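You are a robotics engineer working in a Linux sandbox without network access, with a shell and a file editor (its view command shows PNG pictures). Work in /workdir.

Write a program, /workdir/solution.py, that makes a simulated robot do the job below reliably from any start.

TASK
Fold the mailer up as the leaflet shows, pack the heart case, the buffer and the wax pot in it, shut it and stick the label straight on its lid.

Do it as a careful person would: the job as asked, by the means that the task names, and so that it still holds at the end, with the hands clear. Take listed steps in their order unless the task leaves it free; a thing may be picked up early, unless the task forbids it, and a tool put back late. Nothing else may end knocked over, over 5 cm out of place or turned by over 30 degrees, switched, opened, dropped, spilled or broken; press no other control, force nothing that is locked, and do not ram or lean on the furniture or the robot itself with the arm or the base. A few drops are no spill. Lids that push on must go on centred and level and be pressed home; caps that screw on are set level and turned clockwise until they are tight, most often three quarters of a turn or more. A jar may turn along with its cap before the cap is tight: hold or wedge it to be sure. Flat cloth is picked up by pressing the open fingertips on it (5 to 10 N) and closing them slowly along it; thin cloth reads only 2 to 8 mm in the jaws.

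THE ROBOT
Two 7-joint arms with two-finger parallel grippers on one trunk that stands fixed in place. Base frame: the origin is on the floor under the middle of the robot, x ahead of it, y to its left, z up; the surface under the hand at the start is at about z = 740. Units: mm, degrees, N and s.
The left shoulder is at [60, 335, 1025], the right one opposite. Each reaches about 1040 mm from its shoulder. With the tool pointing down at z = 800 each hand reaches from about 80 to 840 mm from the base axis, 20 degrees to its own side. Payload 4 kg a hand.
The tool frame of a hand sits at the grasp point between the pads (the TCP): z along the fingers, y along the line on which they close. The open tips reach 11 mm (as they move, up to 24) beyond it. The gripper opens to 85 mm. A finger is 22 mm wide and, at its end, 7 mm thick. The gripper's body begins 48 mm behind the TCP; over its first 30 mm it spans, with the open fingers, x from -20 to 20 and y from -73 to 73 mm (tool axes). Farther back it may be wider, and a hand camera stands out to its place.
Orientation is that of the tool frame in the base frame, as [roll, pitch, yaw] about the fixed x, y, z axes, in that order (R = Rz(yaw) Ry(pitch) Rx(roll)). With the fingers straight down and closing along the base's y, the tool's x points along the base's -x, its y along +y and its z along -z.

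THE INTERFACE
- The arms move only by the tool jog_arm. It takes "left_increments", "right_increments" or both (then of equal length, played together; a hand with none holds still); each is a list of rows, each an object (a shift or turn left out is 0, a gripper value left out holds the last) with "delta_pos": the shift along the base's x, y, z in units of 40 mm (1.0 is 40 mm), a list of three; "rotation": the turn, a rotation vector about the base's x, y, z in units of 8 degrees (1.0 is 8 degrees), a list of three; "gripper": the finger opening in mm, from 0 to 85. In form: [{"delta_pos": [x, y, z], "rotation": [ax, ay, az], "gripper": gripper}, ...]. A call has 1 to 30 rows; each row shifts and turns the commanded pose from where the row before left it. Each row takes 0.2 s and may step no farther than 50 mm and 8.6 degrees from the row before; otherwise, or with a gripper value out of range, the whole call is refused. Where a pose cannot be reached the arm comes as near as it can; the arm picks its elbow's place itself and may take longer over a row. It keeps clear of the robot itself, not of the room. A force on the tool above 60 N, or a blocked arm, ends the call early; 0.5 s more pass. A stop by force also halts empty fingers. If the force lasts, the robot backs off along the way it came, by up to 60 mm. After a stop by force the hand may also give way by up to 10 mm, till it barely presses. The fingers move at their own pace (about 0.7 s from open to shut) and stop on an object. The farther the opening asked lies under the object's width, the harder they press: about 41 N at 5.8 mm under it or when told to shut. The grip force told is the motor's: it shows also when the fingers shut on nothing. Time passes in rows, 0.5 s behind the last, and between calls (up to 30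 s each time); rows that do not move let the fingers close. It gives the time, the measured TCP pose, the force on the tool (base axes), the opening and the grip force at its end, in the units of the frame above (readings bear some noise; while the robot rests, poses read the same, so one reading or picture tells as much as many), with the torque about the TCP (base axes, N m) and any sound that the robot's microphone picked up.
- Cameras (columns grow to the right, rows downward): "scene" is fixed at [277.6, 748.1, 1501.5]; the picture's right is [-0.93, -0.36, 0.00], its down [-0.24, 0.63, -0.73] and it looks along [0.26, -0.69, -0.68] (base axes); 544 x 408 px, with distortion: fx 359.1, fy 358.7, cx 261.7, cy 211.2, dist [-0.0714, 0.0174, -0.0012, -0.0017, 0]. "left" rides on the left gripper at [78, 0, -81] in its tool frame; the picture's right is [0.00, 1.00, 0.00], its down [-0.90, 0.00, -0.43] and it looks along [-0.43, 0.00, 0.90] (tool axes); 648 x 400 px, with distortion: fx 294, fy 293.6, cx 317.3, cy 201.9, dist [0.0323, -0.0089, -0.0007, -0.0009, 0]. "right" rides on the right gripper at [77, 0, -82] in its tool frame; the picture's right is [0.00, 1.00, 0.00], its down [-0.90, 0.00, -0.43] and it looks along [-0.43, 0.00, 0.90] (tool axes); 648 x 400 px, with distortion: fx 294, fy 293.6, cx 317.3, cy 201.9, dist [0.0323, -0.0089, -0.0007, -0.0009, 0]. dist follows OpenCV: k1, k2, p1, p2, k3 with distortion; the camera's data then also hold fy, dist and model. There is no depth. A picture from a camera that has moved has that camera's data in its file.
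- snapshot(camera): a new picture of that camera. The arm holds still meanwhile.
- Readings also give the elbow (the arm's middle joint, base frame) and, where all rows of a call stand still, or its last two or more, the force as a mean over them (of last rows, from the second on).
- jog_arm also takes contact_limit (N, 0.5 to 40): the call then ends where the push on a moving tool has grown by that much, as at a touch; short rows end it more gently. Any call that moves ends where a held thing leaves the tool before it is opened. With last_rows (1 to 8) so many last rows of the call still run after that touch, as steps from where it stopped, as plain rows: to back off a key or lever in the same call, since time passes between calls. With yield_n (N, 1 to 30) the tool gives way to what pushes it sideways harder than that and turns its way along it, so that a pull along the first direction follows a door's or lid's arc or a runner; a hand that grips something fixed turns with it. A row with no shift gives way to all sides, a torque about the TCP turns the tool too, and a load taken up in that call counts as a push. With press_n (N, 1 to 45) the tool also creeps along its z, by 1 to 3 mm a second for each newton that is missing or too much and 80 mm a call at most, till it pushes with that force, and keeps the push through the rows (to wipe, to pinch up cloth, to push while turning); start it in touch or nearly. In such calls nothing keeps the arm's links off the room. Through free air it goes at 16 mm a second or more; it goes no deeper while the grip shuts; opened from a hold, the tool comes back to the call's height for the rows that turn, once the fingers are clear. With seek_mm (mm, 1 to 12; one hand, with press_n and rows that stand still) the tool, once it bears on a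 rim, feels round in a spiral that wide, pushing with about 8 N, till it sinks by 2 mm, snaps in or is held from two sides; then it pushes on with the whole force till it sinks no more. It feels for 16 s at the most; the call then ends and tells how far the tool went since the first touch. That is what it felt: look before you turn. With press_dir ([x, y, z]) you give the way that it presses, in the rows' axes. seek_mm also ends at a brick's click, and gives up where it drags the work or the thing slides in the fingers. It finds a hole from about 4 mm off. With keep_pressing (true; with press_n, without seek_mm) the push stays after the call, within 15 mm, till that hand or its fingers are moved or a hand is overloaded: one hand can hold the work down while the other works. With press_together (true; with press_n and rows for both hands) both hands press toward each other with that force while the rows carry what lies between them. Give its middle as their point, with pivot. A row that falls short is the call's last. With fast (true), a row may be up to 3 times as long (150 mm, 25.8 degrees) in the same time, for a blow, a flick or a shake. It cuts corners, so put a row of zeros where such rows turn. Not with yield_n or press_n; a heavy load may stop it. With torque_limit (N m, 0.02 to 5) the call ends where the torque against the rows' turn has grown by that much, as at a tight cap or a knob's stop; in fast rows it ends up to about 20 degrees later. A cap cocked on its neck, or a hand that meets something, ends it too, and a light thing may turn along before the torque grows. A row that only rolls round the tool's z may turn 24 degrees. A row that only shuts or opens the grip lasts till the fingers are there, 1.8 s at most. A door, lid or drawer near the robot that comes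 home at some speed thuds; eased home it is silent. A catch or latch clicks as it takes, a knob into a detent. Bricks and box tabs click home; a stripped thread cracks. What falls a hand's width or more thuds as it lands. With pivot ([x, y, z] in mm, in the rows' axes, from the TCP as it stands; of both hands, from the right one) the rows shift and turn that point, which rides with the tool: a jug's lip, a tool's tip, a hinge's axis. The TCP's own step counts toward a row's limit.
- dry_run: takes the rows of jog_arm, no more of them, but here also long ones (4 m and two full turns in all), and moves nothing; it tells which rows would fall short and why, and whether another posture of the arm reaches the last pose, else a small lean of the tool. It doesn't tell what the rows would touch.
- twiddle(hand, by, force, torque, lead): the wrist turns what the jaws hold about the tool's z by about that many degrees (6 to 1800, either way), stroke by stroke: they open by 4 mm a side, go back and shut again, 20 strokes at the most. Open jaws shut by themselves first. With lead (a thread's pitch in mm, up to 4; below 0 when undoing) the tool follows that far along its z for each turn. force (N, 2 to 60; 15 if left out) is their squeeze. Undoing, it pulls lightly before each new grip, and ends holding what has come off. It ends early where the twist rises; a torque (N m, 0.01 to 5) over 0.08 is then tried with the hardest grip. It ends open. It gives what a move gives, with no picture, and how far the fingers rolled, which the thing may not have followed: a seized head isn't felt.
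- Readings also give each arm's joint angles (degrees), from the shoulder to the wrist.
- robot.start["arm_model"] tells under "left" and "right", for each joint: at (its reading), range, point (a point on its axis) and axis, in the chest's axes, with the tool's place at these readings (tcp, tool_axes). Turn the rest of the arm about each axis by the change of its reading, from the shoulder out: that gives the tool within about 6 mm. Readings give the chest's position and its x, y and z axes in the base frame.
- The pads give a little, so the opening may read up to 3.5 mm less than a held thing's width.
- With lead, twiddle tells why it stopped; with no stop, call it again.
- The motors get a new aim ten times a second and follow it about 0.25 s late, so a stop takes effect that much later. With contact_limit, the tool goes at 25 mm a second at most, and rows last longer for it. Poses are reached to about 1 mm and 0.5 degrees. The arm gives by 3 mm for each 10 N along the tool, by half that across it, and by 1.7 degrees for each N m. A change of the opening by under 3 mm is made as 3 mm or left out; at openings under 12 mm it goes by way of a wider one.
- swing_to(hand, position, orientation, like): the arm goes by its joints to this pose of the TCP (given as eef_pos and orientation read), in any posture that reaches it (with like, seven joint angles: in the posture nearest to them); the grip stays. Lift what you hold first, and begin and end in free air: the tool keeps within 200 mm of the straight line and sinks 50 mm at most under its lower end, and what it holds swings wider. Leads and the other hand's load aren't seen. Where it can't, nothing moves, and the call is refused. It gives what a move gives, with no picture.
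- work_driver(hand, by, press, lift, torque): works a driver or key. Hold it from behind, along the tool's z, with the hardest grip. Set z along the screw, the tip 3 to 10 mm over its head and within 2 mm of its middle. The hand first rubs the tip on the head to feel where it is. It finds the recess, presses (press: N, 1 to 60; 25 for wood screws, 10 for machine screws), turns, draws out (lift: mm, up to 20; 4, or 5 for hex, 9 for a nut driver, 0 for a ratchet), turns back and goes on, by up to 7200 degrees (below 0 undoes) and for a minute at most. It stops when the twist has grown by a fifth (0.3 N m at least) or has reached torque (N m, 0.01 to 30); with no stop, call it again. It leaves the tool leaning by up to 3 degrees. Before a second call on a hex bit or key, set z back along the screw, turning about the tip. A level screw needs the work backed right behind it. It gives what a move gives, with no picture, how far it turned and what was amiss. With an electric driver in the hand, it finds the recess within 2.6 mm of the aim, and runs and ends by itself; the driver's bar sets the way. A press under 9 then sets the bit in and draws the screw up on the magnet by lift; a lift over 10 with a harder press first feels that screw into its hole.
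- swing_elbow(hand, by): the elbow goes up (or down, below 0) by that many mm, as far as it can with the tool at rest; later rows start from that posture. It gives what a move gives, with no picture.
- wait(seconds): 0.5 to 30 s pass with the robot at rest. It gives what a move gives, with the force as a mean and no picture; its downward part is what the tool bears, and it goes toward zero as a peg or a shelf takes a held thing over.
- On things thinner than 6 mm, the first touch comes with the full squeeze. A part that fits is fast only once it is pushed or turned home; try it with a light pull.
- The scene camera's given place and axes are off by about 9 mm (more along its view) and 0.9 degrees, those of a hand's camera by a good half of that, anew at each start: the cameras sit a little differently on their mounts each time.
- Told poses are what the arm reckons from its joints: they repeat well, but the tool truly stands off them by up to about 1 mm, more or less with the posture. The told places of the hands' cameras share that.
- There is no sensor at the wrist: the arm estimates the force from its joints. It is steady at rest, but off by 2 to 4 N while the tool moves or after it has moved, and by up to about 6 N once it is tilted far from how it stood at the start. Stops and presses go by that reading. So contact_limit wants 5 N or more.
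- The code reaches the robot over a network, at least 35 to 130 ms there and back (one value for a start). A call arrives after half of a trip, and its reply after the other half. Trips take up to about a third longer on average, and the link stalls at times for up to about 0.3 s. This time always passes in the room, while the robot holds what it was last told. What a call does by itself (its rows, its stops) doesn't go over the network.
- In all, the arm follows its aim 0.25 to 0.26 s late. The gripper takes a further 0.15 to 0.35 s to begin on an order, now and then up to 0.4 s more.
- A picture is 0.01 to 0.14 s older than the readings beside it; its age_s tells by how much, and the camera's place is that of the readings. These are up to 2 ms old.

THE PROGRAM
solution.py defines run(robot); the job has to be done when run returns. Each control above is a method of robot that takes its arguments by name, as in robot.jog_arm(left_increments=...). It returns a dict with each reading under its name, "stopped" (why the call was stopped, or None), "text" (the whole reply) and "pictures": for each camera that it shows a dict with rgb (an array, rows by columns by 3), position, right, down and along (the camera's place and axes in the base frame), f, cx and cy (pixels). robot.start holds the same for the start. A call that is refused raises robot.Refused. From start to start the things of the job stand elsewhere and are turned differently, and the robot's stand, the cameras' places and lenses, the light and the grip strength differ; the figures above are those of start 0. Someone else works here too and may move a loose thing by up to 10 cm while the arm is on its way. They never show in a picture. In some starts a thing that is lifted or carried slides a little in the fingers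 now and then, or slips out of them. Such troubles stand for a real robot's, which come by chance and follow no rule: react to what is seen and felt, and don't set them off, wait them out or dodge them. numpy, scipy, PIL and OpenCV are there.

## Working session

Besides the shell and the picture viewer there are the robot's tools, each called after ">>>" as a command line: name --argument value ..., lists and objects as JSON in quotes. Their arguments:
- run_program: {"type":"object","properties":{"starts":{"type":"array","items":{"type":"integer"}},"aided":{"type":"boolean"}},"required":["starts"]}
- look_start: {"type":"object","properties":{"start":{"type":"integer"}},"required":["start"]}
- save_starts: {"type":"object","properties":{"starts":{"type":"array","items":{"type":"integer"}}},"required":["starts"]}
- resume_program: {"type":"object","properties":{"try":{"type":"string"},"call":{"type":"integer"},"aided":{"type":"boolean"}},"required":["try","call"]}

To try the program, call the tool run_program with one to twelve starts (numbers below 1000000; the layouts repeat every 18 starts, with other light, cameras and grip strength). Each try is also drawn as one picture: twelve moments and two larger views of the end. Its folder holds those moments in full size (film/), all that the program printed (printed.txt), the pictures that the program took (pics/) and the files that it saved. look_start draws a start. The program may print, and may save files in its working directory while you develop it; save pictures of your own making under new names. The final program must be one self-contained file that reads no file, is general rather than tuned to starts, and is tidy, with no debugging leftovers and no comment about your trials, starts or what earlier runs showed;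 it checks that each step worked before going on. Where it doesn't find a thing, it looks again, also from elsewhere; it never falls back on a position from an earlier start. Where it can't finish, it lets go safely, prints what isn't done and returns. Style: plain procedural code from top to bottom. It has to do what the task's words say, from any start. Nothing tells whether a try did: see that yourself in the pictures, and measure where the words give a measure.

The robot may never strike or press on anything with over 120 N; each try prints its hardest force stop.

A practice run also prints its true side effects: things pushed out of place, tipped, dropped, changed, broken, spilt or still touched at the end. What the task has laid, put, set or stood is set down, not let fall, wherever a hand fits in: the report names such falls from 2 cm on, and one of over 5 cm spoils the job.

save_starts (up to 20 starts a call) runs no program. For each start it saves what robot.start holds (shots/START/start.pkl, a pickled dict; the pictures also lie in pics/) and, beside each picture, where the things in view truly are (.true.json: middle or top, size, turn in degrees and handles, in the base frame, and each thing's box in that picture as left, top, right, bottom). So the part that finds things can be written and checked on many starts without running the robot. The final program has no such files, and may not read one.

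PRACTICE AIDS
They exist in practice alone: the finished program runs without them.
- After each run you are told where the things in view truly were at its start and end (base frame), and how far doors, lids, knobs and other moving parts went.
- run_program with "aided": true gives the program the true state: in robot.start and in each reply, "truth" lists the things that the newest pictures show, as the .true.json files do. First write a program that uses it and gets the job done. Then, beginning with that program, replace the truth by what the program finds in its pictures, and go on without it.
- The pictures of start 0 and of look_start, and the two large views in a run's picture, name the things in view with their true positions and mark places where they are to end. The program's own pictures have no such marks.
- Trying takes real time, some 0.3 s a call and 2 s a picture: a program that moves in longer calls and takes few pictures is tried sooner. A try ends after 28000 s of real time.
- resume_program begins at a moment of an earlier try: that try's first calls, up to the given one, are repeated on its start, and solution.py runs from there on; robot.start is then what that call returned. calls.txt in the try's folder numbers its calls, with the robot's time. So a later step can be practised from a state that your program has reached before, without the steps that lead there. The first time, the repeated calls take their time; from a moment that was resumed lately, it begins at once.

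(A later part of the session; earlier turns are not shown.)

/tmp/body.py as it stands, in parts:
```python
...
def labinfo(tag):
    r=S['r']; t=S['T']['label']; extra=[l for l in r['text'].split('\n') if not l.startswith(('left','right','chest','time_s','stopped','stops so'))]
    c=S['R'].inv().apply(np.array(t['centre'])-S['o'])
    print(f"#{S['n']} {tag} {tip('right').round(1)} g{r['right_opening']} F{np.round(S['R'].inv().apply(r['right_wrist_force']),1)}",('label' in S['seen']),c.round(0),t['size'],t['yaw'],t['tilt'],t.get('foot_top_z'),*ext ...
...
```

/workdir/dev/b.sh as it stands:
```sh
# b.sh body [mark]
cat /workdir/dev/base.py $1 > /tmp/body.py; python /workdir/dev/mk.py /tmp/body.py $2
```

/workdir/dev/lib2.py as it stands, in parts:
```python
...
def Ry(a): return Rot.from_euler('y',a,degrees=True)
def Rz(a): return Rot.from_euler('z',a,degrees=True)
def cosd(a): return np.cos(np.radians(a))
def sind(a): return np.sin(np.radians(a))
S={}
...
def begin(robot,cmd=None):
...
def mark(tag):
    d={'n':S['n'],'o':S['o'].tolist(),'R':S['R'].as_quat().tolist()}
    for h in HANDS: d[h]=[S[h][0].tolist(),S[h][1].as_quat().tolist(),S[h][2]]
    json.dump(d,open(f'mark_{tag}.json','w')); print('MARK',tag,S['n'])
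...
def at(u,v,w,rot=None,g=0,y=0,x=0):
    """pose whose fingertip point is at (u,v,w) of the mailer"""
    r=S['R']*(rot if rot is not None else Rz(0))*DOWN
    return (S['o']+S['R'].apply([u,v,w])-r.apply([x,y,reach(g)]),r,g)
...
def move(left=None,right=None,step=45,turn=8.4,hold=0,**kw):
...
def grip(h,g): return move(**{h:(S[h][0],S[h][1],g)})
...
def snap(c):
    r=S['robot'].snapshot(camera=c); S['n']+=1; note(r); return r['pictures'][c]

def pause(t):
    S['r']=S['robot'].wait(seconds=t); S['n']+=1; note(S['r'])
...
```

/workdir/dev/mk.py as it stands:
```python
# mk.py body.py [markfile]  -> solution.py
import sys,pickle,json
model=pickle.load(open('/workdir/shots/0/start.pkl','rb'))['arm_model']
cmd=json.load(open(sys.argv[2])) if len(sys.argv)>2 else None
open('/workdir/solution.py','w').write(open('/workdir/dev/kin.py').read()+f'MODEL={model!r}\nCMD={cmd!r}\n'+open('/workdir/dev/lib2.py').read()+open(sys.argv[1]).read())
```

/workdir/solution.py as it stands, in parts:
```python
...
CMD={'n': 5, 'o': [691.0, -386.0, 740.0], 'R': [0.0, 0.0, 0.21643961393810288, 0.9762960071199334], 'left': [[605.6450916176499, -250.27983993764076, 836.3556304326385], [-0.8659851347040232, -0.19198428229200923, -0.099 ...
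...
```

>>> resume_program --try "056_start0" --call 5 --aided true

```text
start 0: the program ran to its end; ended at 35 s after 29 calls; force stops 0; side effects: none; picture: runs/057_start0/film.png
truly, at the start (base frame, mm): mailer middle [517.0, -25.0, 741.0], turned -106.0 degrees; heart case middle [440.0, 416.0, 748.0], turned 170.0 degrees; mailer inside top [520.0, -26.0, 743.0], turned -106.0 degrees; buffer middle [646.0, 325.0, 748.0], turned 115.0 degrees; wax pot middle [730.0, 192.0, 748.0], turned 25.0 degrees; label middle [691.0, -386.0, 815.0], turned -65.0 degrees; mailer right outer wall middle [478.0, -155.0, 741.0], turned to -0.0 degrees (shut 90.0, open 0.0); mailer right wall top middle [467.0, -194.0, 741.0], turned to 0.0 degrees (shut 90.0, open 0.0); mailer right back ear middle [573.0, -168.0, 741.0], turned to 0.0 degrees (shut 90.0, open 0.0); mailer right inner wall middle [455.0, -233.0, 741.0], turned to 0.0 degrees (shut 90.0, open 0.0); mailer right front ear middle [391.0, -114.0, 741.0], turned to -0.0 degrees (shut 90.0, open 0.0); mailer back wall middle [609.0, -52.0, 741.0], turned to -0.0 degrees (shut 90.0, open 0.0); mailer right lid wing middle [667.0, -189.0, 741.0], turned to 0.0 degrees (shut 90.0, open 0.0); mailer left front ear middle [460.0, 119.0, 741.0], turned to -0.0 degrees (shut 90.0, open 0.0); mailer front wall middle [424.0, 2.0, 741.0], turned to -0.0 degrees (shut 90.0, open 0.0); mailer lid middle [700.0, -79.0, 741.0], turned to -0.0 degrees (shut 90.0, open 0.0)
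truly, at the end (base frame, mm): mailer middle [517.0, -25.0, 741.0], turned -106.0 degrees; heart case middle [440.0, 416.0, 748.0], turned 170.0 degrees; mailer inside top [520.0, -26.0, 743.0], turned -106.0 degrees; buffer middle [646.0, 325.0, 748.0], turned 115.0 degrees; wax pot middle [730.0, 192.0, 748.0], turned 25.0 degrees; label middle [689.0, -385.0, 815.0], turned -66.0 degrees; mailer right lid wing middle [667.0, -189.0, 741.0], turned to 0.0 degrees (shut 90.0, open 0.0); mailer right back ear middle [573.0, -168.0, 741.0], turned to 0.0 degrees (shut 90.0, open 0.0); label feeder middle [723.0, -370.0, 777.0], turned -66.0 degrees; mailer right wall top middle [467.0, -194.0, 741.0], turned to 0.0 degrees (shut 90.0, open 0.0); mailer right inner wall middle [455.0, -233.0, 741.0], turned to 0.0 degrees (shut 90.0, open 0.0); mailer right outer wall middle [478.0, -155.0, 741.0], turned to -0.0 degrees (shut 90.0, open 0.0); mailer lid middle [700.0, -79.0, 741.0], turned to -0.0 degrees (shut 90.0, open 0.0); mailer back wall middle [609.0, -52.0, 741.0], turned to -0.0 degrees (shut 90.0, open 0.0); mailer tuck flap middle [788.0, -105.0, 741.0], turned to -0.0 degrees (shut 90.0, open 0.0); mailer right front ear middle [391.0, -114.0, 741.0], turned to -0.0 degrees (shut 90.0, open 0.0)
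truly, parts that move: mailer right outer wall turns from 90 (shut) to 0 (open) degrees: -0 at the start, -0 to -0 on the way, -0 at the end; mailer right wall top turns from 90 (shut) to 0 (open) degrees: 0 at the start, 0 to 0 on the way, 0 at the end; mailer right back ear turns from 90 (shut) to 0 (open) degrees: 0 at the start, 0 to 0 on the way, 0 at the end; mailer right inner wall turns from 90 (shut) to 0 (open) degrees: 0 at the start, 0 to 0 on the way, 0 at the end; mailer right front ear turns from 90 (shut) to 0 (open) degrees: -0 at the start, -0 to -0 on the way, -0 at the end; mailer back wall turns from 90 (shut) to 0 (open) degrees: -0 at the start, -0 to -0 on the way, -0 at the end; mailer right lid wing turns from 90 (shut) to 0 (open) degrees: 0 at the start, 0 to 0 on the way, 0 at the end; mailer left front ear turns from 90 (shut) to 0 (open) degrees: -0 at the start, -0 to -0 on the way, -0 at the end
#8 peel 30 15.5 [-29.2  -0.6  83.9] g0.4 F[-1.1  0.5  4.2] True [ 0.  0. 83.] [100.0, 91.0, 0.0] -65.0 0 [814.0, 831.0]
#10 peel 50 15.5 [-25.8  -0.5  88.4] g0.4 F[-1.1  0.9  5.5] True [ 0.  0. 87.] [100.0, 91.0, 0.0] -65.0 0 [814.0, 839.0]
#12 peel 50 19 [-25.7  -0.6  88.4] g0.4 F[ 4.7  0.1 -0.1] True [ 0.  0. 87.] [100.0, 91.0, 0.0] -65.0 0 [814.0, 839.0]
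#14 peel 70 16 [-20.5  -0.5  91.5] g0.4 F[2.3 0.8 3.3] True [ 0.  0. 89.] [100.0, 91.0, 0.0] -65.0 0 [814.0, 844.0]
#16 peel 70 20 [-21.1  -0.2  91.9] g0.4 F[ 6.6 -0.9 -1.5] True [ 0.  0. 89.] [100.0, 91.0, 0.0] -65.0 0 [814.0, 844.0]
#18 peel 85 20 [-17.    0.1  94.7] g0.4 F[ 3.8 -0.1  0.6] True [ 0.  0. 90.] [100.0, 91.0, 0.0] -65.0 0 [814.0, 846.0]
#20 peel 85 30 [-15.   -0.3  98.4] g0.4 F[-2.8  1.  -6.8] True [ 1. -0. 91.] [100.0, 91.0, 0.0] -65.0 0 [815.0, 847.0]
#22 peel 85 40 [ -6.   -0.6 110.1] g0.9 F[-4.8  1.1 -3.2] True [ 9.  0. 99.] [100.0, 91.0, 0.0] -65.0 6 [820.0, 858.0]
#24 peel 85 50 [  3.8  -0.4 120.8] g0.9 F[-3.4  0.9 -4.4] True [ 19.   0. 106.] [100.0, 91.0, 0.0] -65.0 12 [824.0, 868.0]
#26 peel 85 60 [ 13.7  -0.5 130. ] g0.9 F[-2.5  1.6 -5. ] True [ 29.  -0. 112.] [100.0, 91.0, 0.0] -65.0 18 [827.0, 877.0]
#28 peel 85 70 [ 25.7  -0.3 141.2] g0.4 F[-1.1  1.6 -7.5] True [ 38.  -0. 117.] [100.0, 91.0, 0.0] -65.0 24 [829.0, 885.0]
#30 peel 85 80 [ 36.1  -0.1 150.7] g0.4 F[  1.1   0.7 -13.2] True [ 52.   0. 121.] [100.0, 91.0, 0.0] -65.0 31 [831.0, 892.0]
#32 peel 85 100 [ 35.2   0.5 158.3] g0.0 F[-1.5  0.5 -5.9] True [ 3.  2. 84.] [100.0, 91.0, 0.0] -66.0 4 [818.0, 829.0]
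```

```bash
cd /workdir; python - <<'EOF'
from PIL import Image
import numpy as np,glob
fs=sorted(f for f in glob.glob('runs/057_start0/pics/*_left.png') if '000_' not in f)
print(fs)
fs=fs[-14:]
M=Image.new('RGB',(1600,1200))
for i,f in enumerate([fs[k] for k in(0,1,2,4,6,7,8,9,10,11,12,13)]):
    im=Image.open(f).convert('RGB').rotate(180).crop((60,110,350,400)).resize((400,400),Image.LANCZOS)
    a=(np.array(im)/255.)**0.65*255
    M.paste(Image.fromarray(a.astype(np.uint8)),((i%4)*400,(i//4)*400))
M.save('/tmp/a.png')
EOF
```

```text
['runs/057_start0/pics/007_left.png', 'runs/057_start0/pics/008_left.png', 'runs/057_start0/pics/010_left.png', 'runs/057_start0/pics/012_left.png', 'runs/057_start0/pics/014_left.png', 'runs/057_start0/pics/017_left.png', 'runs/057_start0/pics/019_left.png', 'runs/057_start0/pics/021_left.png', 'runs/057_start0/pics/023_left.png', 'runs/057_start0/pics/025_left.png', 'runs/057_start0/pics/028_left.png', 'runs/057_start0/pics/030_left.png', 'runs/057_start0/pics/032_left.png', 'runs/057_start0/pics/034_left.png', 'runs/057_start0/pics/037_left.png']
```

View /tmp/a.png

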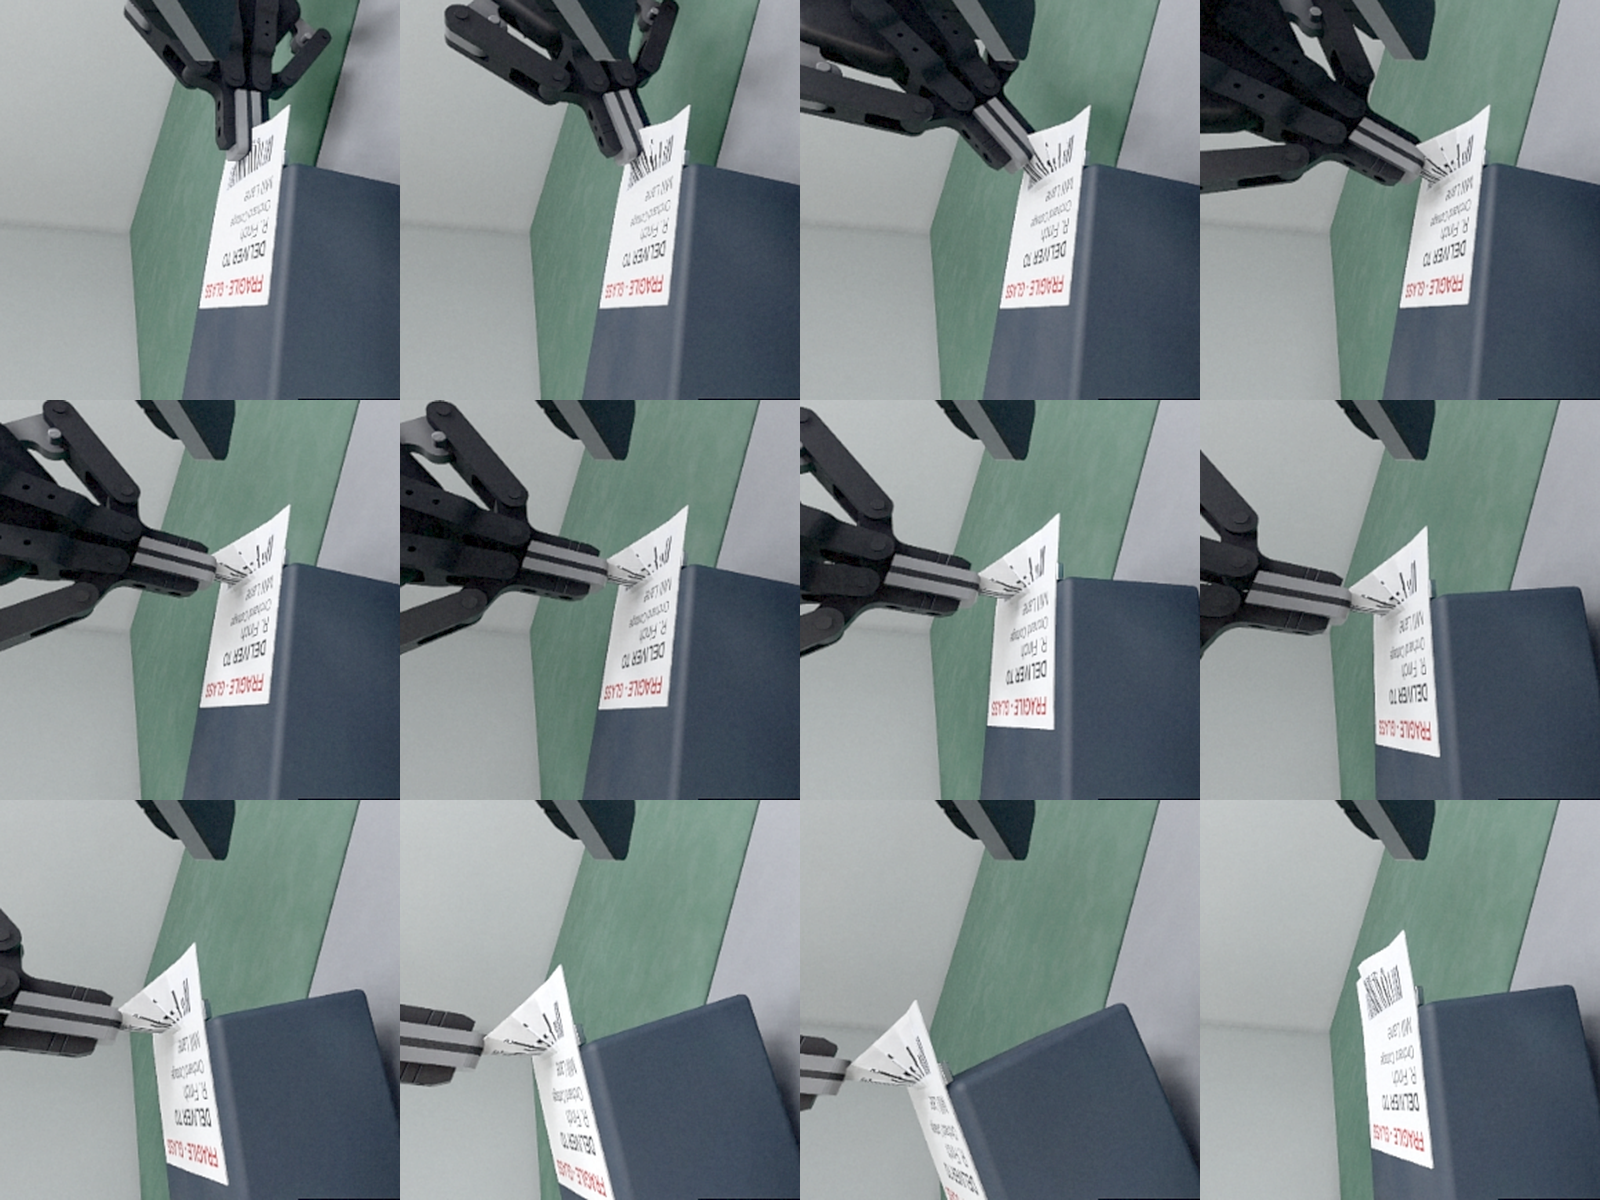

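```bash
cd /workdir; cat > dev/t1.py <<'EOF'
def run(robot):
    begin(robot,CMD)
    V=39
    def P(u,w,tilt,g): return at(u,V,w,Ry(tilt-90)*Rz(-90),g=g)
    def Q(a,r,h=-15.5): return P(h-r*cosd(a),75+r*sind(a),a,0)
    try:
        move(right=P(-25,76.5,10,24),step=15); grip('right',0); labinfo('grip'); snap('left')
        for a,r,h in[(30,9.5,-15.5),(50,9.5,-15.5),(50,13,-15.5),(50,17,-15.5),(50,21,-15.5)]:
            move(right=Q(a,r,h),step=4,turn=5); snap('left'); labinfo(f'peel {a} {r}')
        pause(8); snap('left'); labinfo('wait')
        for a,r,h in[(60,25,-12),(60,32,-8),(60,42,0),(60,52,10),(60,62,20),(60,72,30)]:
            move(right=Q(a,r,h),step=4,turn=5); snap('left'); labinfo(f'peel {a} {r}')
    except Halt: pass
EOF
sh dev/b.sh dev/t1.py runs/056_start0/mark_around.json
cat > dev/lz.py <<'EOF'
from PIL import Image
import numpy as np,glob,sys
run=sorted(glob.glob('/workdir/runs/*'))[-1]
fs=sorted(f for f in glob.glob(run+'/pics/*_left.png') if '000_' not in f)[-12:]
M=Image.new('RGB',(1400,350*((len(fs)+3)//4)))
for i,f in enumerate(fs):
    im=Image.open(f).convert('RGB').rotate(180).crop((60,110,350,400)).resize((350,350),Image.LANCZOS)
    a=(np.array(im)/255.)**0.65*255
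    M.paste(Image.fromarray(a.astype(np.uint8)),((i%4)*350,(i//4)*350))
M.save('/tmp/a.png')
EOF
```

```text
(no output)
```

>>> resume_program --try "056_start0" --call 3 --aided true

```text
start 0: the program ran to its end; ended at 41 s after 27 calls; force stops 0; side effects: pk label is still touched; picture: runs/058_start0/film.png
truly, at the start (base frame, mm): mailer middle [517.0, -25.0, 741.0], turned -106.0 degrees; heart case middle [440.0, 416.0, 748.0], turned 170.0 degrees; mailer inside top [520.0, -26.0, 743.0], turned -106.0 degrees; buffer middle [646.0, 325.0, 748.0], turned 115.0 degrees; wax pot middle [730.0, 192.0, 748.0], turned 25.0 degrees; label middle [691.0, -386.0, 815.0], turned -65.0 degrees; mailer right outer wall middle [478.0, -155.0, 741.0], turned to -0.0 degrees (shut 90.0, open 0.0); mailer right wall top middle [467.0, -194.0, 741.0], turned to 0.0 degrees (shut 90.0, open 0.0); mailer right back ear middle [573.0, -168.0, 741.0], turned to 0.0 degrees (shut 90.0, open 0.0); mailer right inner wall middle [455.0, -233.0, 741.0], turned to 0.0 degrees (shut 90.0, open 0.0); mailer right front ear middle [391.0, -114.0, 741.0], turned to -0.0 degrees (shut 90.0, open 0.0); mailer back wall middle [609.0, -52.0, 741.0], turned to -0.0 degrees (shut 90.0, open 0.0); mailer right lid wing middle [667.0, -189.0, 741.0], turned to 0.0 degrees (shut 90.0, open 0.0); mailer left front ear middle [460.0, 119.0, 741.0], turned to -0.0 degrees (shut 90.0, open 0.0); mailer front wall middle [424.0, 2.0, 741.0], turned to -0.0 degrees (shut 90.0, open 0.0); mailer lid middle [700.0, -79.0, 741.0], turned to -0.0 degrees (shut 90.0, open 0.0)
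truly, at the end (base frame, mm): mailer middle [517.0, -25.0, 741.0], turned -106.0 degrees; heart case middle [440.0, 416.0, 748.0], turned 170.0 degrees; mailer inside top [520.0, -26.0, 743.0], turned -106.0 degrees; buffer middle [646.0, 325.0, 748.0], turned 115.0 degrees; wax pot middle [730.0, 192.0, 748.0], turned 25.0 degrees; label middle [697.0, -385.0, 855.0], turned -68.0 degrees; mailer right lid wing middle [667.0, -189.0, 741.0], turned to 0.0 degrees (shut 90.0, open 0.0); mailer right back ear middle [573.0, -168.0, 741.0], turned to 0.0 degrees (shut 90.0, open 0.0); label feeder middle [724.0, -370.0, 777.0], turned -64.0 degrees; mailer right wall top middle [467.0, -194.0, 741.0], turned to 0.0 degrees (shut 90.0, open 0.0); mailer right inner wall middle [455.0, -233.0, 741.0], turned to 0.0 degrees (shut 90.0, open 0.0); mailer right outer wall middle [478.0, -155.0, 741.0], turned to -0.0 degrees (shut 90.0, open 0.0); mailer lid middle [700.0, -79.0, 741.0], turned to -0.0 degrees (shut 90.0, open 0.0); mailer back wall middle [609.0, -52.0, 741.0], turned to -0.0 degrees (shut 90.0, open 0.0); mailer tuck flap middle [788.0, -105.0, 741.0], turned to -0.0 degrees (shut 90.0, open 0.0); mailer right front ear middle [391.0, -114.0, 741.0], turned to -0.0 degrees (shut 90.0, open 0.0)
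truly, parts that move: mailer right outer wall turns from 90 (shut) to 0 (open) degrees: -0 at the start, -0 to -0 on the way, -0 at the end; mailer right wall top turns from 90 (shut) to 0 (open) degrees: 0 at the start, 0 to 0 on the way, 0 at the end; mailer right back ear turns from 90 (shut) to 0 (open) degrees: 0 at the start, 0 to 0 on the way, 0 at the end; mailer right inner wall turns from 90 (shut) to 0 (open) degrees: 0 at the start, 0 to 0 on the way, 0 at the end; mailer right front ear turns from 90 (shut) to 0 (open) degrees: -0 at the start, -0 to -0 on the way, -0 at the end; mailer back wall turns from 90 (shut) to 0 (open) degrees: -0 at the start, -0 to -0 on the way, -0 at the end; mailer right lid wing turns from 90 (shut) to 0 (open) degrees: 0 at the start, 0 to 0 on the way, 0 at the end; mailer left front ear turns from 90 (shut) to 0 (open) degrees: -0 at the start, -0 to -0 on the way, -0 at the end
#5 grip [-25.2  38.8  77.4] g0.4 F[-0.  -0.3  3.9] True [ 0.  0. 78.] [100.0, 91.0, 0.0] -65.0 0 [814.0, 821.0]
#8 peel 30 9.5 [-24.4  38.6  81. ] g0.4 F[-0.9  1.5  4.2] True [ 2. -1. 83.] [100.0, 91.0, 0.0] -65.0 0 [814.0, 831.0]
#10 peel 50 9.5 [-22.   38.5  84.1] g0.4 F[0.1 1.8 6.1] True [ 5. -2. 87.] [100.0, 91.0, 0.0] -65.0 0 [814.0, 839.0]
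#12 peel 50 13 [-22.   38.5  84.1] g0.4 F[5.9 0.1 0. ] True [ 5. -2. 87.] [100.0, 91.0, 0.0] -65.0 0 [814.0, 839.0]
#14 peel 50 17 [-26.   39.6  89.3] g0.4 F[-0.3  0.8  0.8] True [ 0. -2. 90.] [100.0, 91.0, 0.0] -65.0 9 [815.0, 844.0]
#16 peel 50 21 [-29.2  38.4  90.9] g0.4 F[-0.1  0.2  3.1] True [-3. -2. 91.] [100.0, 91.0, 0.0] -65.0 10 [815.0, 846.0]
#18 wait [-29.1  38.4  91. ] g0.4 F[-0.1  0.3  3.2] True [-4. -3. 91.] [100.0, 91.0, 0.0] -65.0 11 [815.0, 846.0]
#20 peel 60 25 [-24.6  38.1  97.3] g0.4 F[-0.2  1.7  1.9] True [ 2. -3. 95.] [100.0, 91.0, 0.0] -64.0 16 [815.0, 854.0]
#22 peel 60 32 [-23.9  38.4 103.3] g0.4 F[-1.2  0.5  1.3] True [ 2. -3. 98.] [100.0, 91.0, 0.0] -64.0 21 [815.0, 860.0]
#24 peel 60 42 [-21.5  38.6 111.5] g0.4 F[-1.9  1.2  0.2] True [  2.  -2. 102.] [100.0, 91.0, 0.0] -65.0 29 [815.0, 869.0]
#26 peel 60 52 [-16.5  38.6 120.9] g0.4 F[-0.1 -0.   0.9] True [  5.  -3. 106.] [100.0, 91.0, 0.0] -65.0 38 [815.0, 878.0]
#28 peel 60 62 [-11.9  37.9 129.3] g0.4 F[-1.3  2.9  1.7] True [  5.  -3. 111.] [100.0, 91.0, 0.0] -66.0 49 [815.0, 886.0]
#30 peel 60 72 [ -6.7  38.  138. ] g0.4 F[-0.   0.9  1.6] True [  6.  -2. 115.] [100.0, 91.0, 0.0] -67.0 58 [815.0, 895.0]
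```

```bash
cd /workdir; python dev/lz.py
```

```text
(no output)
```

View /tmp/a.png

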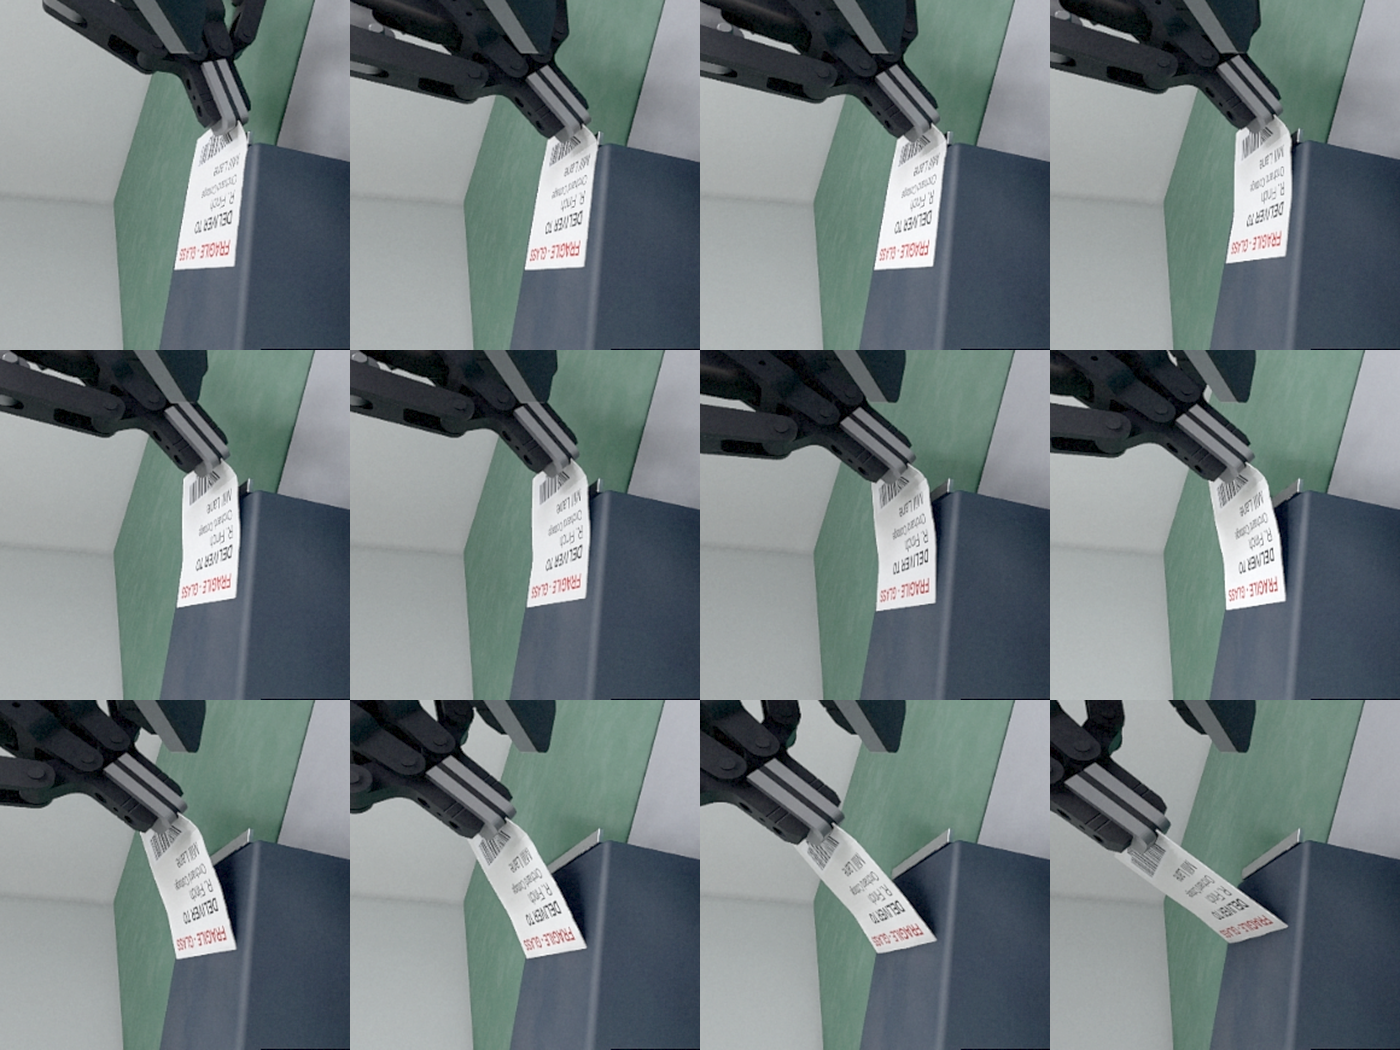

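```bash
cd /workdir; cat > dev/t1.py <<'EOF'
def run(robot):
    begin(robot,CMD)
    V=-39
    def P(u,w,tilt,g): return at(u,V,w,Ry(tilt-90)*Rz(-90),g=g)
    def Q(a,r,h=-15.5): return P(h-r*cosd(a),75+r*sind(a),a,0)
    try:
        move(right=P(-30,80,25,24),step=15); grip('right',0); labinfo('grip'); snap('left')
        for w in(83,86,89,92,96,102,110,125,145,165):
            move(right=P(-30+(w-80)*.15,w,25,0),step=4); snap('left'); labinfo(f'peel {w}')
            if w>100 and S['T']['label feeder']['tilt']>5: break
        snap('right')
    except Halt: pass
EOF
sh dev/b.sh dev/t1.py runs/056_start0/mark_around.json
```

```text
(no output)
```

>>> resume_program --try "056_start0" --call 3 --aided true

```text
start 0: the program ran to its end; ended at 24 s after 16 calls; force stops 0; side effects: pk label is still touched; picture: runs/059_start0/film.png
truly, at the start (base frame, mm): mailer middle [517.0, -25.0, 741.0], turned -106.0 degrees; heart case middle [440.0, 416.0, 748.0], turned 170.0 degrees; mailer inside top [520.0, -26.0, 743.0], turned -106.0 degrees; buffer middle [646.0, 325.0, 748.0], turned 115.0 degrees; wax pot middle [730.0, 192.0, 748.0], turned 25.0 degrees; label middle [691.0, -386.0, 815.0], turned -65.0 degrees; mailer right outer wall middle [478.0, -155.0, 741.0], turned to -0.0 degrees (shut 90.0, open 0.0); mailer right wall top middle [467.0, -194.0, 741.0], turned to 0.0 degrees (shut 90.0, open 0.0); mailer right back ear middle [573.0, -168.0, 741.0], turned to 0.0 degrees (shut 90.0, open 0.0); mailer right inner wall middle [455.0, -233.0, 741.0], turned to 0.0 degrees (shut 90.0, open 0.0); mailer right front ear middle [391.0, -114.0, 741.0], turned to -0.0 degrees (shut 90.0, open 0.0); mailer back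 wall middle [609.0, -52.0, 741.0], turned to -0.0 degrees (shut 90.0, open 0.0); mailer right lid wing middle [667.0, -189.0, 741.0], turned to 0.0 degrees (shut 90.0, open 0.0); mailer left front ear middle [460.0, 119.0, 741.0], turned to -0.0 degrees (shut 90.0, open 0.0); mailer front wall middle [424.0, 2.0, 741.0], turned to -0.0 degrees (shut 90.0, open 0.0); mailer lid middle [700.0, -79.0, 741.0], turned to -0.0 degrees (shut 90.0, open 0.0)
truly, at the end (base frame, mm): mailer middle [517.0, -25.0, 741.0], turned -106.0 degrees; heart case middle [440.0, 416.0, 748.0], turned 170.0 degrees; mailer inside top [520.0, -26.0, 743.0], turned -106.0 degrees; buffer middle [646.0, 325.0, 748.0], turned 115.0 degrees; wax pot middle [730.0, 192.0, 748.0], turned 25.0 degrees; label middle [695.0, -383.0, 833.0], turned -66.0 degrees; label feeder middle [725.0, -370.0, 785.0], turned -66.0 degrees; mailer right lid wing middle [667.0, -189.0, 741.0], turned to 0.0 degrees (shut 90.0, open 0.0); mailer right back ear middle [573.0, -168.0, 741.0], turned to 0.0 degrees (shut 90.0, open 0.0); mailer right wall top middle [467.0, -194.0, 741.0], turned to 0.0 degrees (shut 90.0, open 0.0); mailer right inner wall middle [455.0, -233.0, 741.0], turned to 0.0 degrees (shut 90.0, open 0.0); mailer right outer wall middle [478.0, -155.0, 741.0], turned to -0.0 degrees (shut 90.0, open 0.0); mailer lid middle [700.0, -79.0, 741.0], turned to -0.0 degrees (shut 90.0, open 0.0); mailer back wall middle [609.0, -52.0, 741.0], turned to -0.0 degrees (shut 90.0, open 0.0); mailer tuck flap middle [788.0, -105.0, 741.0], turned to -0.0 degrees (shut 90.0, open 0.0); mailer right front ear middle [391.0, -114.0, 741.0], turned to -0.0 degrees (shut 90.0, open 0.0)
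truly, parts that move: mailer right outer wall turns from 90 (shut) to 0 (open) degrees: -0 at the start, -0 to -0 on the way, -0 at the end; mailer right wall top turns from 90 (shut) to 0 (open) degrees: 0 at the start, 0 to 0 on the way, 0 at the end; mailer right back ear turns from 90 (shut) to 0 (open) degrees: 0 at the start, 0 to 0 on the way, 0 at the end; mailer right inner wall turns from 90 (shut) to 0 (open) degrees: 0 at the start, 0 to 0 on the way, 0 at the end; mailer right front ear turns from 90 (shut) to 0 (open) degrees: -0 at the start, -0 to -0 on the way, -0 at the end; mailer back wall turns from 90 (shut) to 0 (open) degrees: -0 at the start, -0 to -0 on the way, -0 at the end; mailer right lid wing turns from 90 (shut) to 0 (open) degrees: 0 at the start, 0 to 0 on the way, 0 at the end; mailer left front ear turns from 90 (shut) to 0 (open) degrees: -0 at the start, -0 to -0 on the way, -0 at the end
#5 grip [-29.4 -39.7  82. ] g0.4 F[ 0.8 -0.2  3.5] True [ 0.  0. 81.] [100.0, 91.0, 0.0] -65.0 0 [814.0, 828.0]
#8 peel 83 [-29.2 -39.8  82.4] g0.4 F[ 0.4 -0.1 -0.4] True [ 0.  0. 81.] [100.0, 91.0, 0.0] -65.0 0 [814.0, 829.0]
#10 peel 86 [-29.  -39.8  82.7] g0.4 F[ 0.1 -0.3 -5.4] True [ 0.  0. 82.] [100.0, 91.0, 0.0] -65.0 0 [814.0, 829.0]
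#12 peel 89 [-27.7 -39.7  84.7] g0.9 F[  1.6   0.7 -11.3] True [ 1.  0. 84.] [100.0, 91.0, 0.0] -65.0 1 [816.0, 832.0]
#14 peel 92 [-26.9 -39.1  87.2] g0.9 F[  4.    1.1 -12.9] True [ 3.  1. 85.] [100.0, 91.0, 0.0] -65.0 2 [817.0, 834.0]
#16 peel 96 [-25.1 -38.5  91.4] g0.9 F[  2.7   2.4 -12.7] True [ 5.  1. 88.] [100.0, 91.0, 0.0] -65.0 4 [818.0, 838.0]
#18 peel 102 [-24.9 -38.1  97.5] g0.9 F[  3.5   2.3 -13.8] True [ 5.  1. 93.] [100.0, 91.0, 0.0] -66.0 7 [821.0, 844.0]
```

```bash
cd /workdir; python - <<'EOF'
from PIL import Image
import numpy as np,glob
a=sorted(f for f in glob.glob('runs/059_start0/pics/*_left.png') if '000_' not in f)
b=sorted(f for f in glob.glob('runs/058_start0/pics/*_left.png') if '000_' not in f)
c=sorted(f for f in glob.glob('runs/057_start0/pics/*_left.png') if '000_' not in f)
M=Image.new('RGB',(1500,1000))
for i,(f,box) in enumerate([(a[1],(170,170,310,310)),(a[4],(170,170,310,310)),(b[1],(170,170,310,310)),(b[2],(170,170,310,310)),(c[3],(170,170,310,310)),(c[7],(170,170,310,310))]):
    im=Image.open(f).convert('RGB').rotate(180).crop(box).resize((500,500),Image.BICUBIC)
    x=np.array(im)/255.
    M.paste(Image.fromarray((x**1.8*255).astype(np.uint8)),((i%3)*500,(i//3)*500))
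M.save('/tmp/a.png')
EOF
```

```text
(no output)
```

View /tmp/a.png

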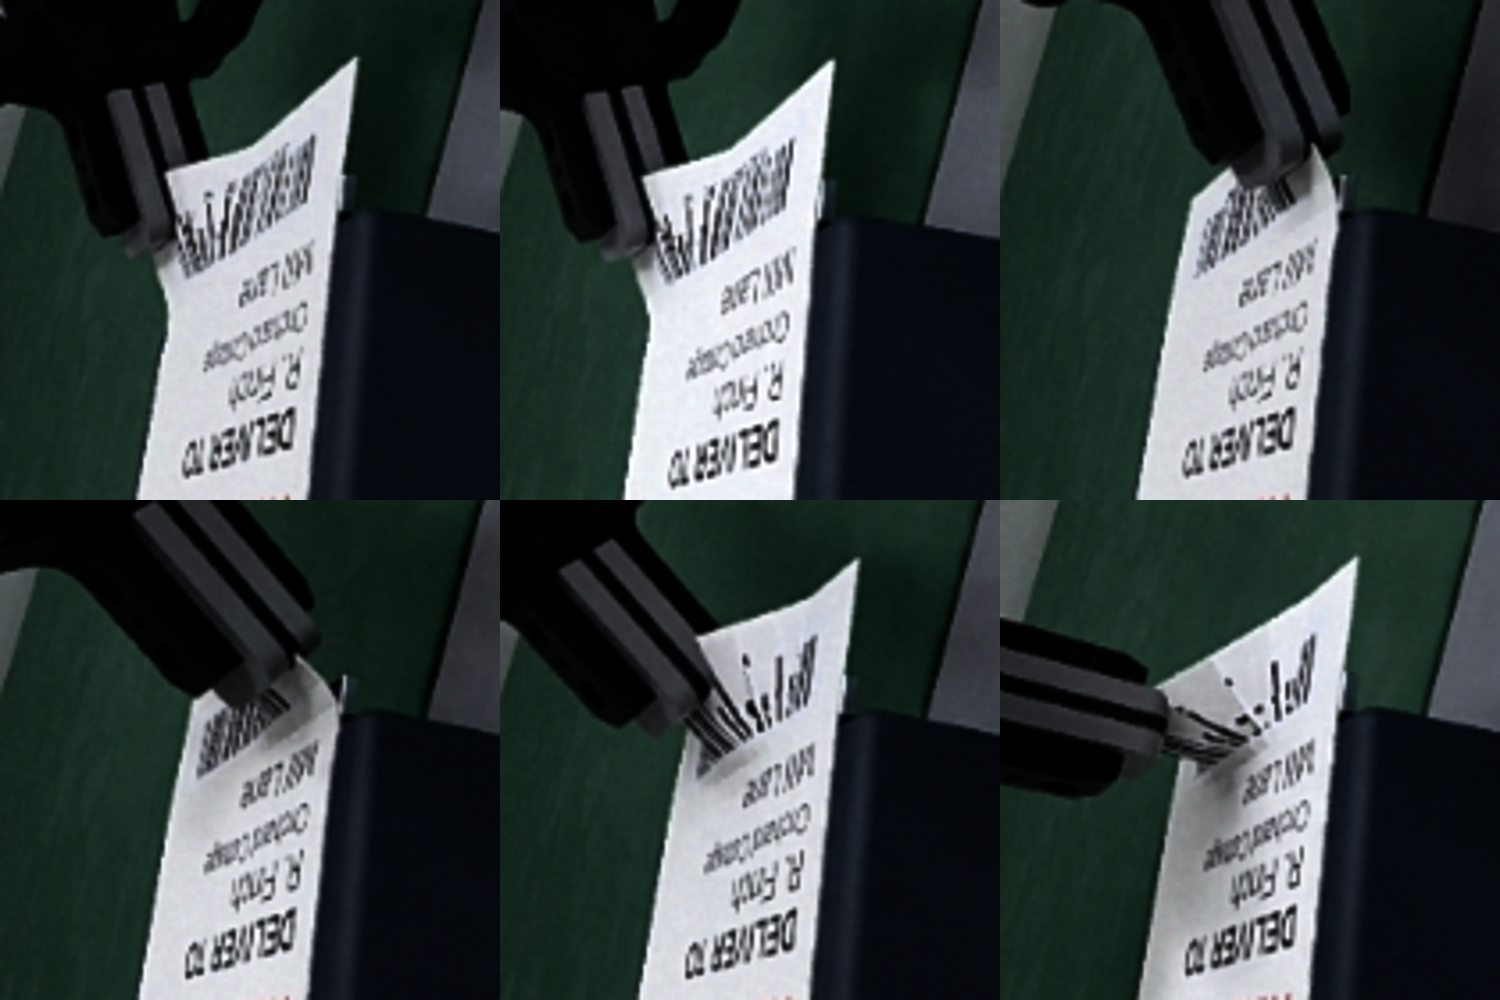

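```bash
cd /workdir; cat > dev/t1.py <<'EOF'
def run(robot):
    begin(robot,CMD)
    V=34
    def P(u,w,tilt,g): return at(u,V,w,Ry(tilt-90)*Rz(-90),g=g)
    def Q(a,r,h=-15.2,g=0): return P(h-r*cosd(a),75+r*sind(a),a,g)
    try:
        move(right=Q(28,13,g=32),step=15); grip('right',0); labinfo('grip'); snap('left'); mark('grip')
        for a,r in[(45,13),(60,13),(70,13),(70,14.5),(70,16),(70,17.5),(70,19),(70,22)]:
            move(right=Q(a,r),step=4,turn=5); snap('left'); labinfo(f'peel {a} {r}')
        for u,w,a in[(-15,120,60),(-15,160,50),(-35,140,30),(-35,130,15)]:
            move(right=P(u,w,a,0),step=10); pause(1); snap('left'); labinfo(f'hang {a}')
        snap('right')
    except Halt: pass
EOF
sh dev/b.sh dev/t1.py runs/056_start0/mark_around.json
```

```text
(no output)
```

>>> resume_program --try "056_start0" --call 3 --aided true

```text
start 0: the program ran to its end; ended at 40 s after 32 calls; force stops 0; side effects: pk label is still touched; picture: runs/060_start0/film.png
truly, at the start (base frame, mm): mailer middle [517.0, -25.0, 741.0], turned -106.0 degrees; heart case middle [440.0, 416.0, 748.0], turned 170.0 degrees; mailer inside top [520.0, -26.0, 743.0], turned -106.0 degrees; buffer middle [646.0, 325.0, 748.0], turned 115.0 degrees; wax pot middle [730.0, 192.0, 748.0], turned 25.0 degrees; label middle [691.0, -386.0, 815.0], turned -65.0 degrees; mailer right outer wall middle [478.0, -155.0, 741.0], turned to -0.0 degrees (shut 90.0, open 0.0); mailer right wall top middle [467.0, -194.0, 741.0], turned to 0.0 degrees (shut 90.0, open 0.0); mailer right back ear middle [573.0, -168.0, 741.0], turned to 0.0 degrees (shut 90.0, open 0.0); mailer right inner wall middle [455.0, -233.0, 741.0], turned to 0.0 degrees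 (shut 90.0, open 0.0); mailer right front ear middle [391.0, -114.0, 741.0], turned to -0.0 degrees (shut 90.0, open 0.0); mailer back wall middle [609.0, -52.0, 741.0], turned to -0.0 degrees (shut 90.0, open 0.0); mailer right lid wing middle [667.0, -189.0, 741.0], turned to 0.0 degrees (shut 90.0, open 0.0); mailer left front ear middle [460.0, 119.0, 741.0], turned to -0.0 degrees (shut 90.0, open 0.0); mailer front wall middle [424.0, 2.0, 741.0], turned to -0.0 degrees (shut 90.0, open 0.0); mailer lid middle [700.0, -79.0, 741.0], turned to -0.0 degrees (shut 90.0, open 0.0)
truly, at the end (base frame, mm): mailer middle [517.0, -25.0, 741.0], turned -106.0 degrees; heart case middle [440.0, 416.0, 748.0], turned 170.0 degrees; mailer inside top [520.0, -26.0, 743.0], turned -106.0 degrees; buffer middle [646.0, 325.0, 748.0], turned 115.0 degrees; wax pot middle [730.0, 192.0, 748.0], turned 25.0 degrees; label middle [680.0, -389.0, 851.0], turned -70.0 degrees; mailer right lid wing middle [667.0, -189.0, 741.0], turned to 0.0 degrees (shut 90.0, open 0.0); mailer right back ear middle [573.0, -168.0, 741.0], turned to 0.0 degrees (shut 90.0, open 0.0); label feeder middle [725.0, -370.0, 777.0], turned -65.0 degrees; mailer right wall top middle [467.0, -194.0, 741.0], turned to 0.0 degrees (shut 90.0, open 0.0); mailer right inner wall middle [455.0, -233.0, 741.0], turned to 0.0 degrees (shut 90.0, open 0.0); mailer right outer wall middle [478.0, -155.0, 741.0], turned to -0.0 degrees (shut 90.0, open 0.0); mailer lid middle [700.0, -79.0, 741.0], turned to -0.0 degrees (shut 90.0, open 0.0); mailer back wall middle [609.0, -52.0, 741.0], turned to -0.0 degrees (shut 90.0, open 0.0); mailer tuck flap middle [788.0, -105.0, 741.0], turned to -0.0 degrees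 (shut 90.0, open 0.0); mailer right front ear middle [391.0, -114.0, 741.0], turned to -0.0 degrees (shut 90.0, open 0.0)
truly, parts that move: mailer right outer wall turns from 90 (shut) to 0 (open) degrees: -0 at the start, -0 to -0 on the way, -0 at the end; mailer right wall top turns from 90 (shut) to 0 (open) degrees: 0 at the start, 0 to 0 on the way, 0 at the end; mailer right back ear turns from 90 (shut) to 0 (open) degrees: 0 at the start, 0 to 0 on the way, 0 at the end; mailer right inner wall turns from 90 (shut) to 0 (open) degrees: 0 at the start, 0 to 0 on the way, 0 at the end; mailer right front ear turns from 90 (shut) to 0 (open) degrees: -0 at the start, -0 to -0 on the way, -0 at the end; mailer back wall turns from 90 (shut) to 0 (open) degrees: -0 at the start, -0 to -0 on the way, -0 at the end; mailer right lid wing turns from 90 (shut) to 0 (open) degrees: 0 at the start, 0 to 0 on the way, 0 at the end; mailer left front ear turns from 90 (shut) to 0 (open) degrees: -0 at the start, -0 to -0 on the way, -0 at the end
#5 grip [-26.2  33.5  81.6] g0.4 F[ 0.8 -0.6  3.2] True [ 2. -1. 82.] [100.0, 91.0, 0.0] -65.0 0 [814.0, 830.0]
MARK grip 6
#8 peel 45 13 [-24.1  33.5  84.8] g0.4 F[0.8 2.2 4.5] True [ 4. -2. 86.] [100.0, 91.0, 0.0] -65.0 0 [814.0, 837.0]
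#10 peel 60 13 [-21.5  33.5  86.9] g0.4 F[4.9 0.6 4.3] True [ 6. -3. 88.] [100.0, 91.0, 0.0] -65.0 0 [814.0, 842.0]
#12 peel 70 13 [-19.6  33.2  88.2] g0.4 F[ 3.1 -0.   1.3] True [ 6. -3. 90.] [100.0, 91.0, 0.0] -65.0 0 [814.0, 845.0]
#14 peel 70 14.5 [-19.7  33.   88.3] g0.4 F[ 2.6 -0.   1.4] True [ 6. -3. 90.] [100.0, 91.0, 0.0] -65.0 0 [814.0, 845.0]
#16 peel 70 16 [-19.9  33.   90.2] g0.4 F[ 1.5 -0.9  1.5] True [ 6. -3. 90.] [100.0, 91.0, 0.0] -65.0 2 [814.0, 846.0]
#18 peel 70 17.5 [-20.1  33.   91.7] g0.4 F[ 2.9 -2.3  1.3] True [ 6. -3. 91.] [100.0, 91.0, 0.0] -65.0 5 [814.0, 848.0]
#20 peel 70 19 [-20.4  32.9  93.5] g0.4 F[ 4.7 -0.5  2.2] True [ 6. -3. 91.] [100.0, 91.0, 0.0] -65.0 6 [814.0, 849.0]
#22 peel 70 22 [-22.2  33.4  96. ] g0.4 F[ 0.5 -0.8  1.6] True [ 5. -3. 93.] [100.0, 91.0, 0.0] -64.0 11 [815.0, 851.0]
#25 hang 60 [-15.3  34.  119.7] g0.4 F[ 0.8 -0.   0.7] True [ 10.  -2. 104.] [100.0, 91.0, 0.0] -65.0 33 [815.0, 873.0]
#28 hang 50 [-15.3  33.8 159.8] g0.4 F[-0.6 -0.4 -0.6] True [ -3.   1. 132.] [100.0, 91.0, 0.0] -70.0 59 [830.0, 913.0]
#31 hang 30 [-34.9  33.9 140.2] g0.4 F[0.2 0.2 2.7] True [-16.   2. 117.] [100.0, 91.0, 0.0] -70.0 44 [821.0, 892.0]
#34 hang 15 [-34.9  33.6 129.8] g0.4 F[0.4 0.1 0.8] True [-11.   2. 111.] [100.0, 91.0, 0.0] -70.0 33 [821.0, 881.0]
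```

```bash
cd /workdir; python dev/lz.py
```

```text
(no output)
```

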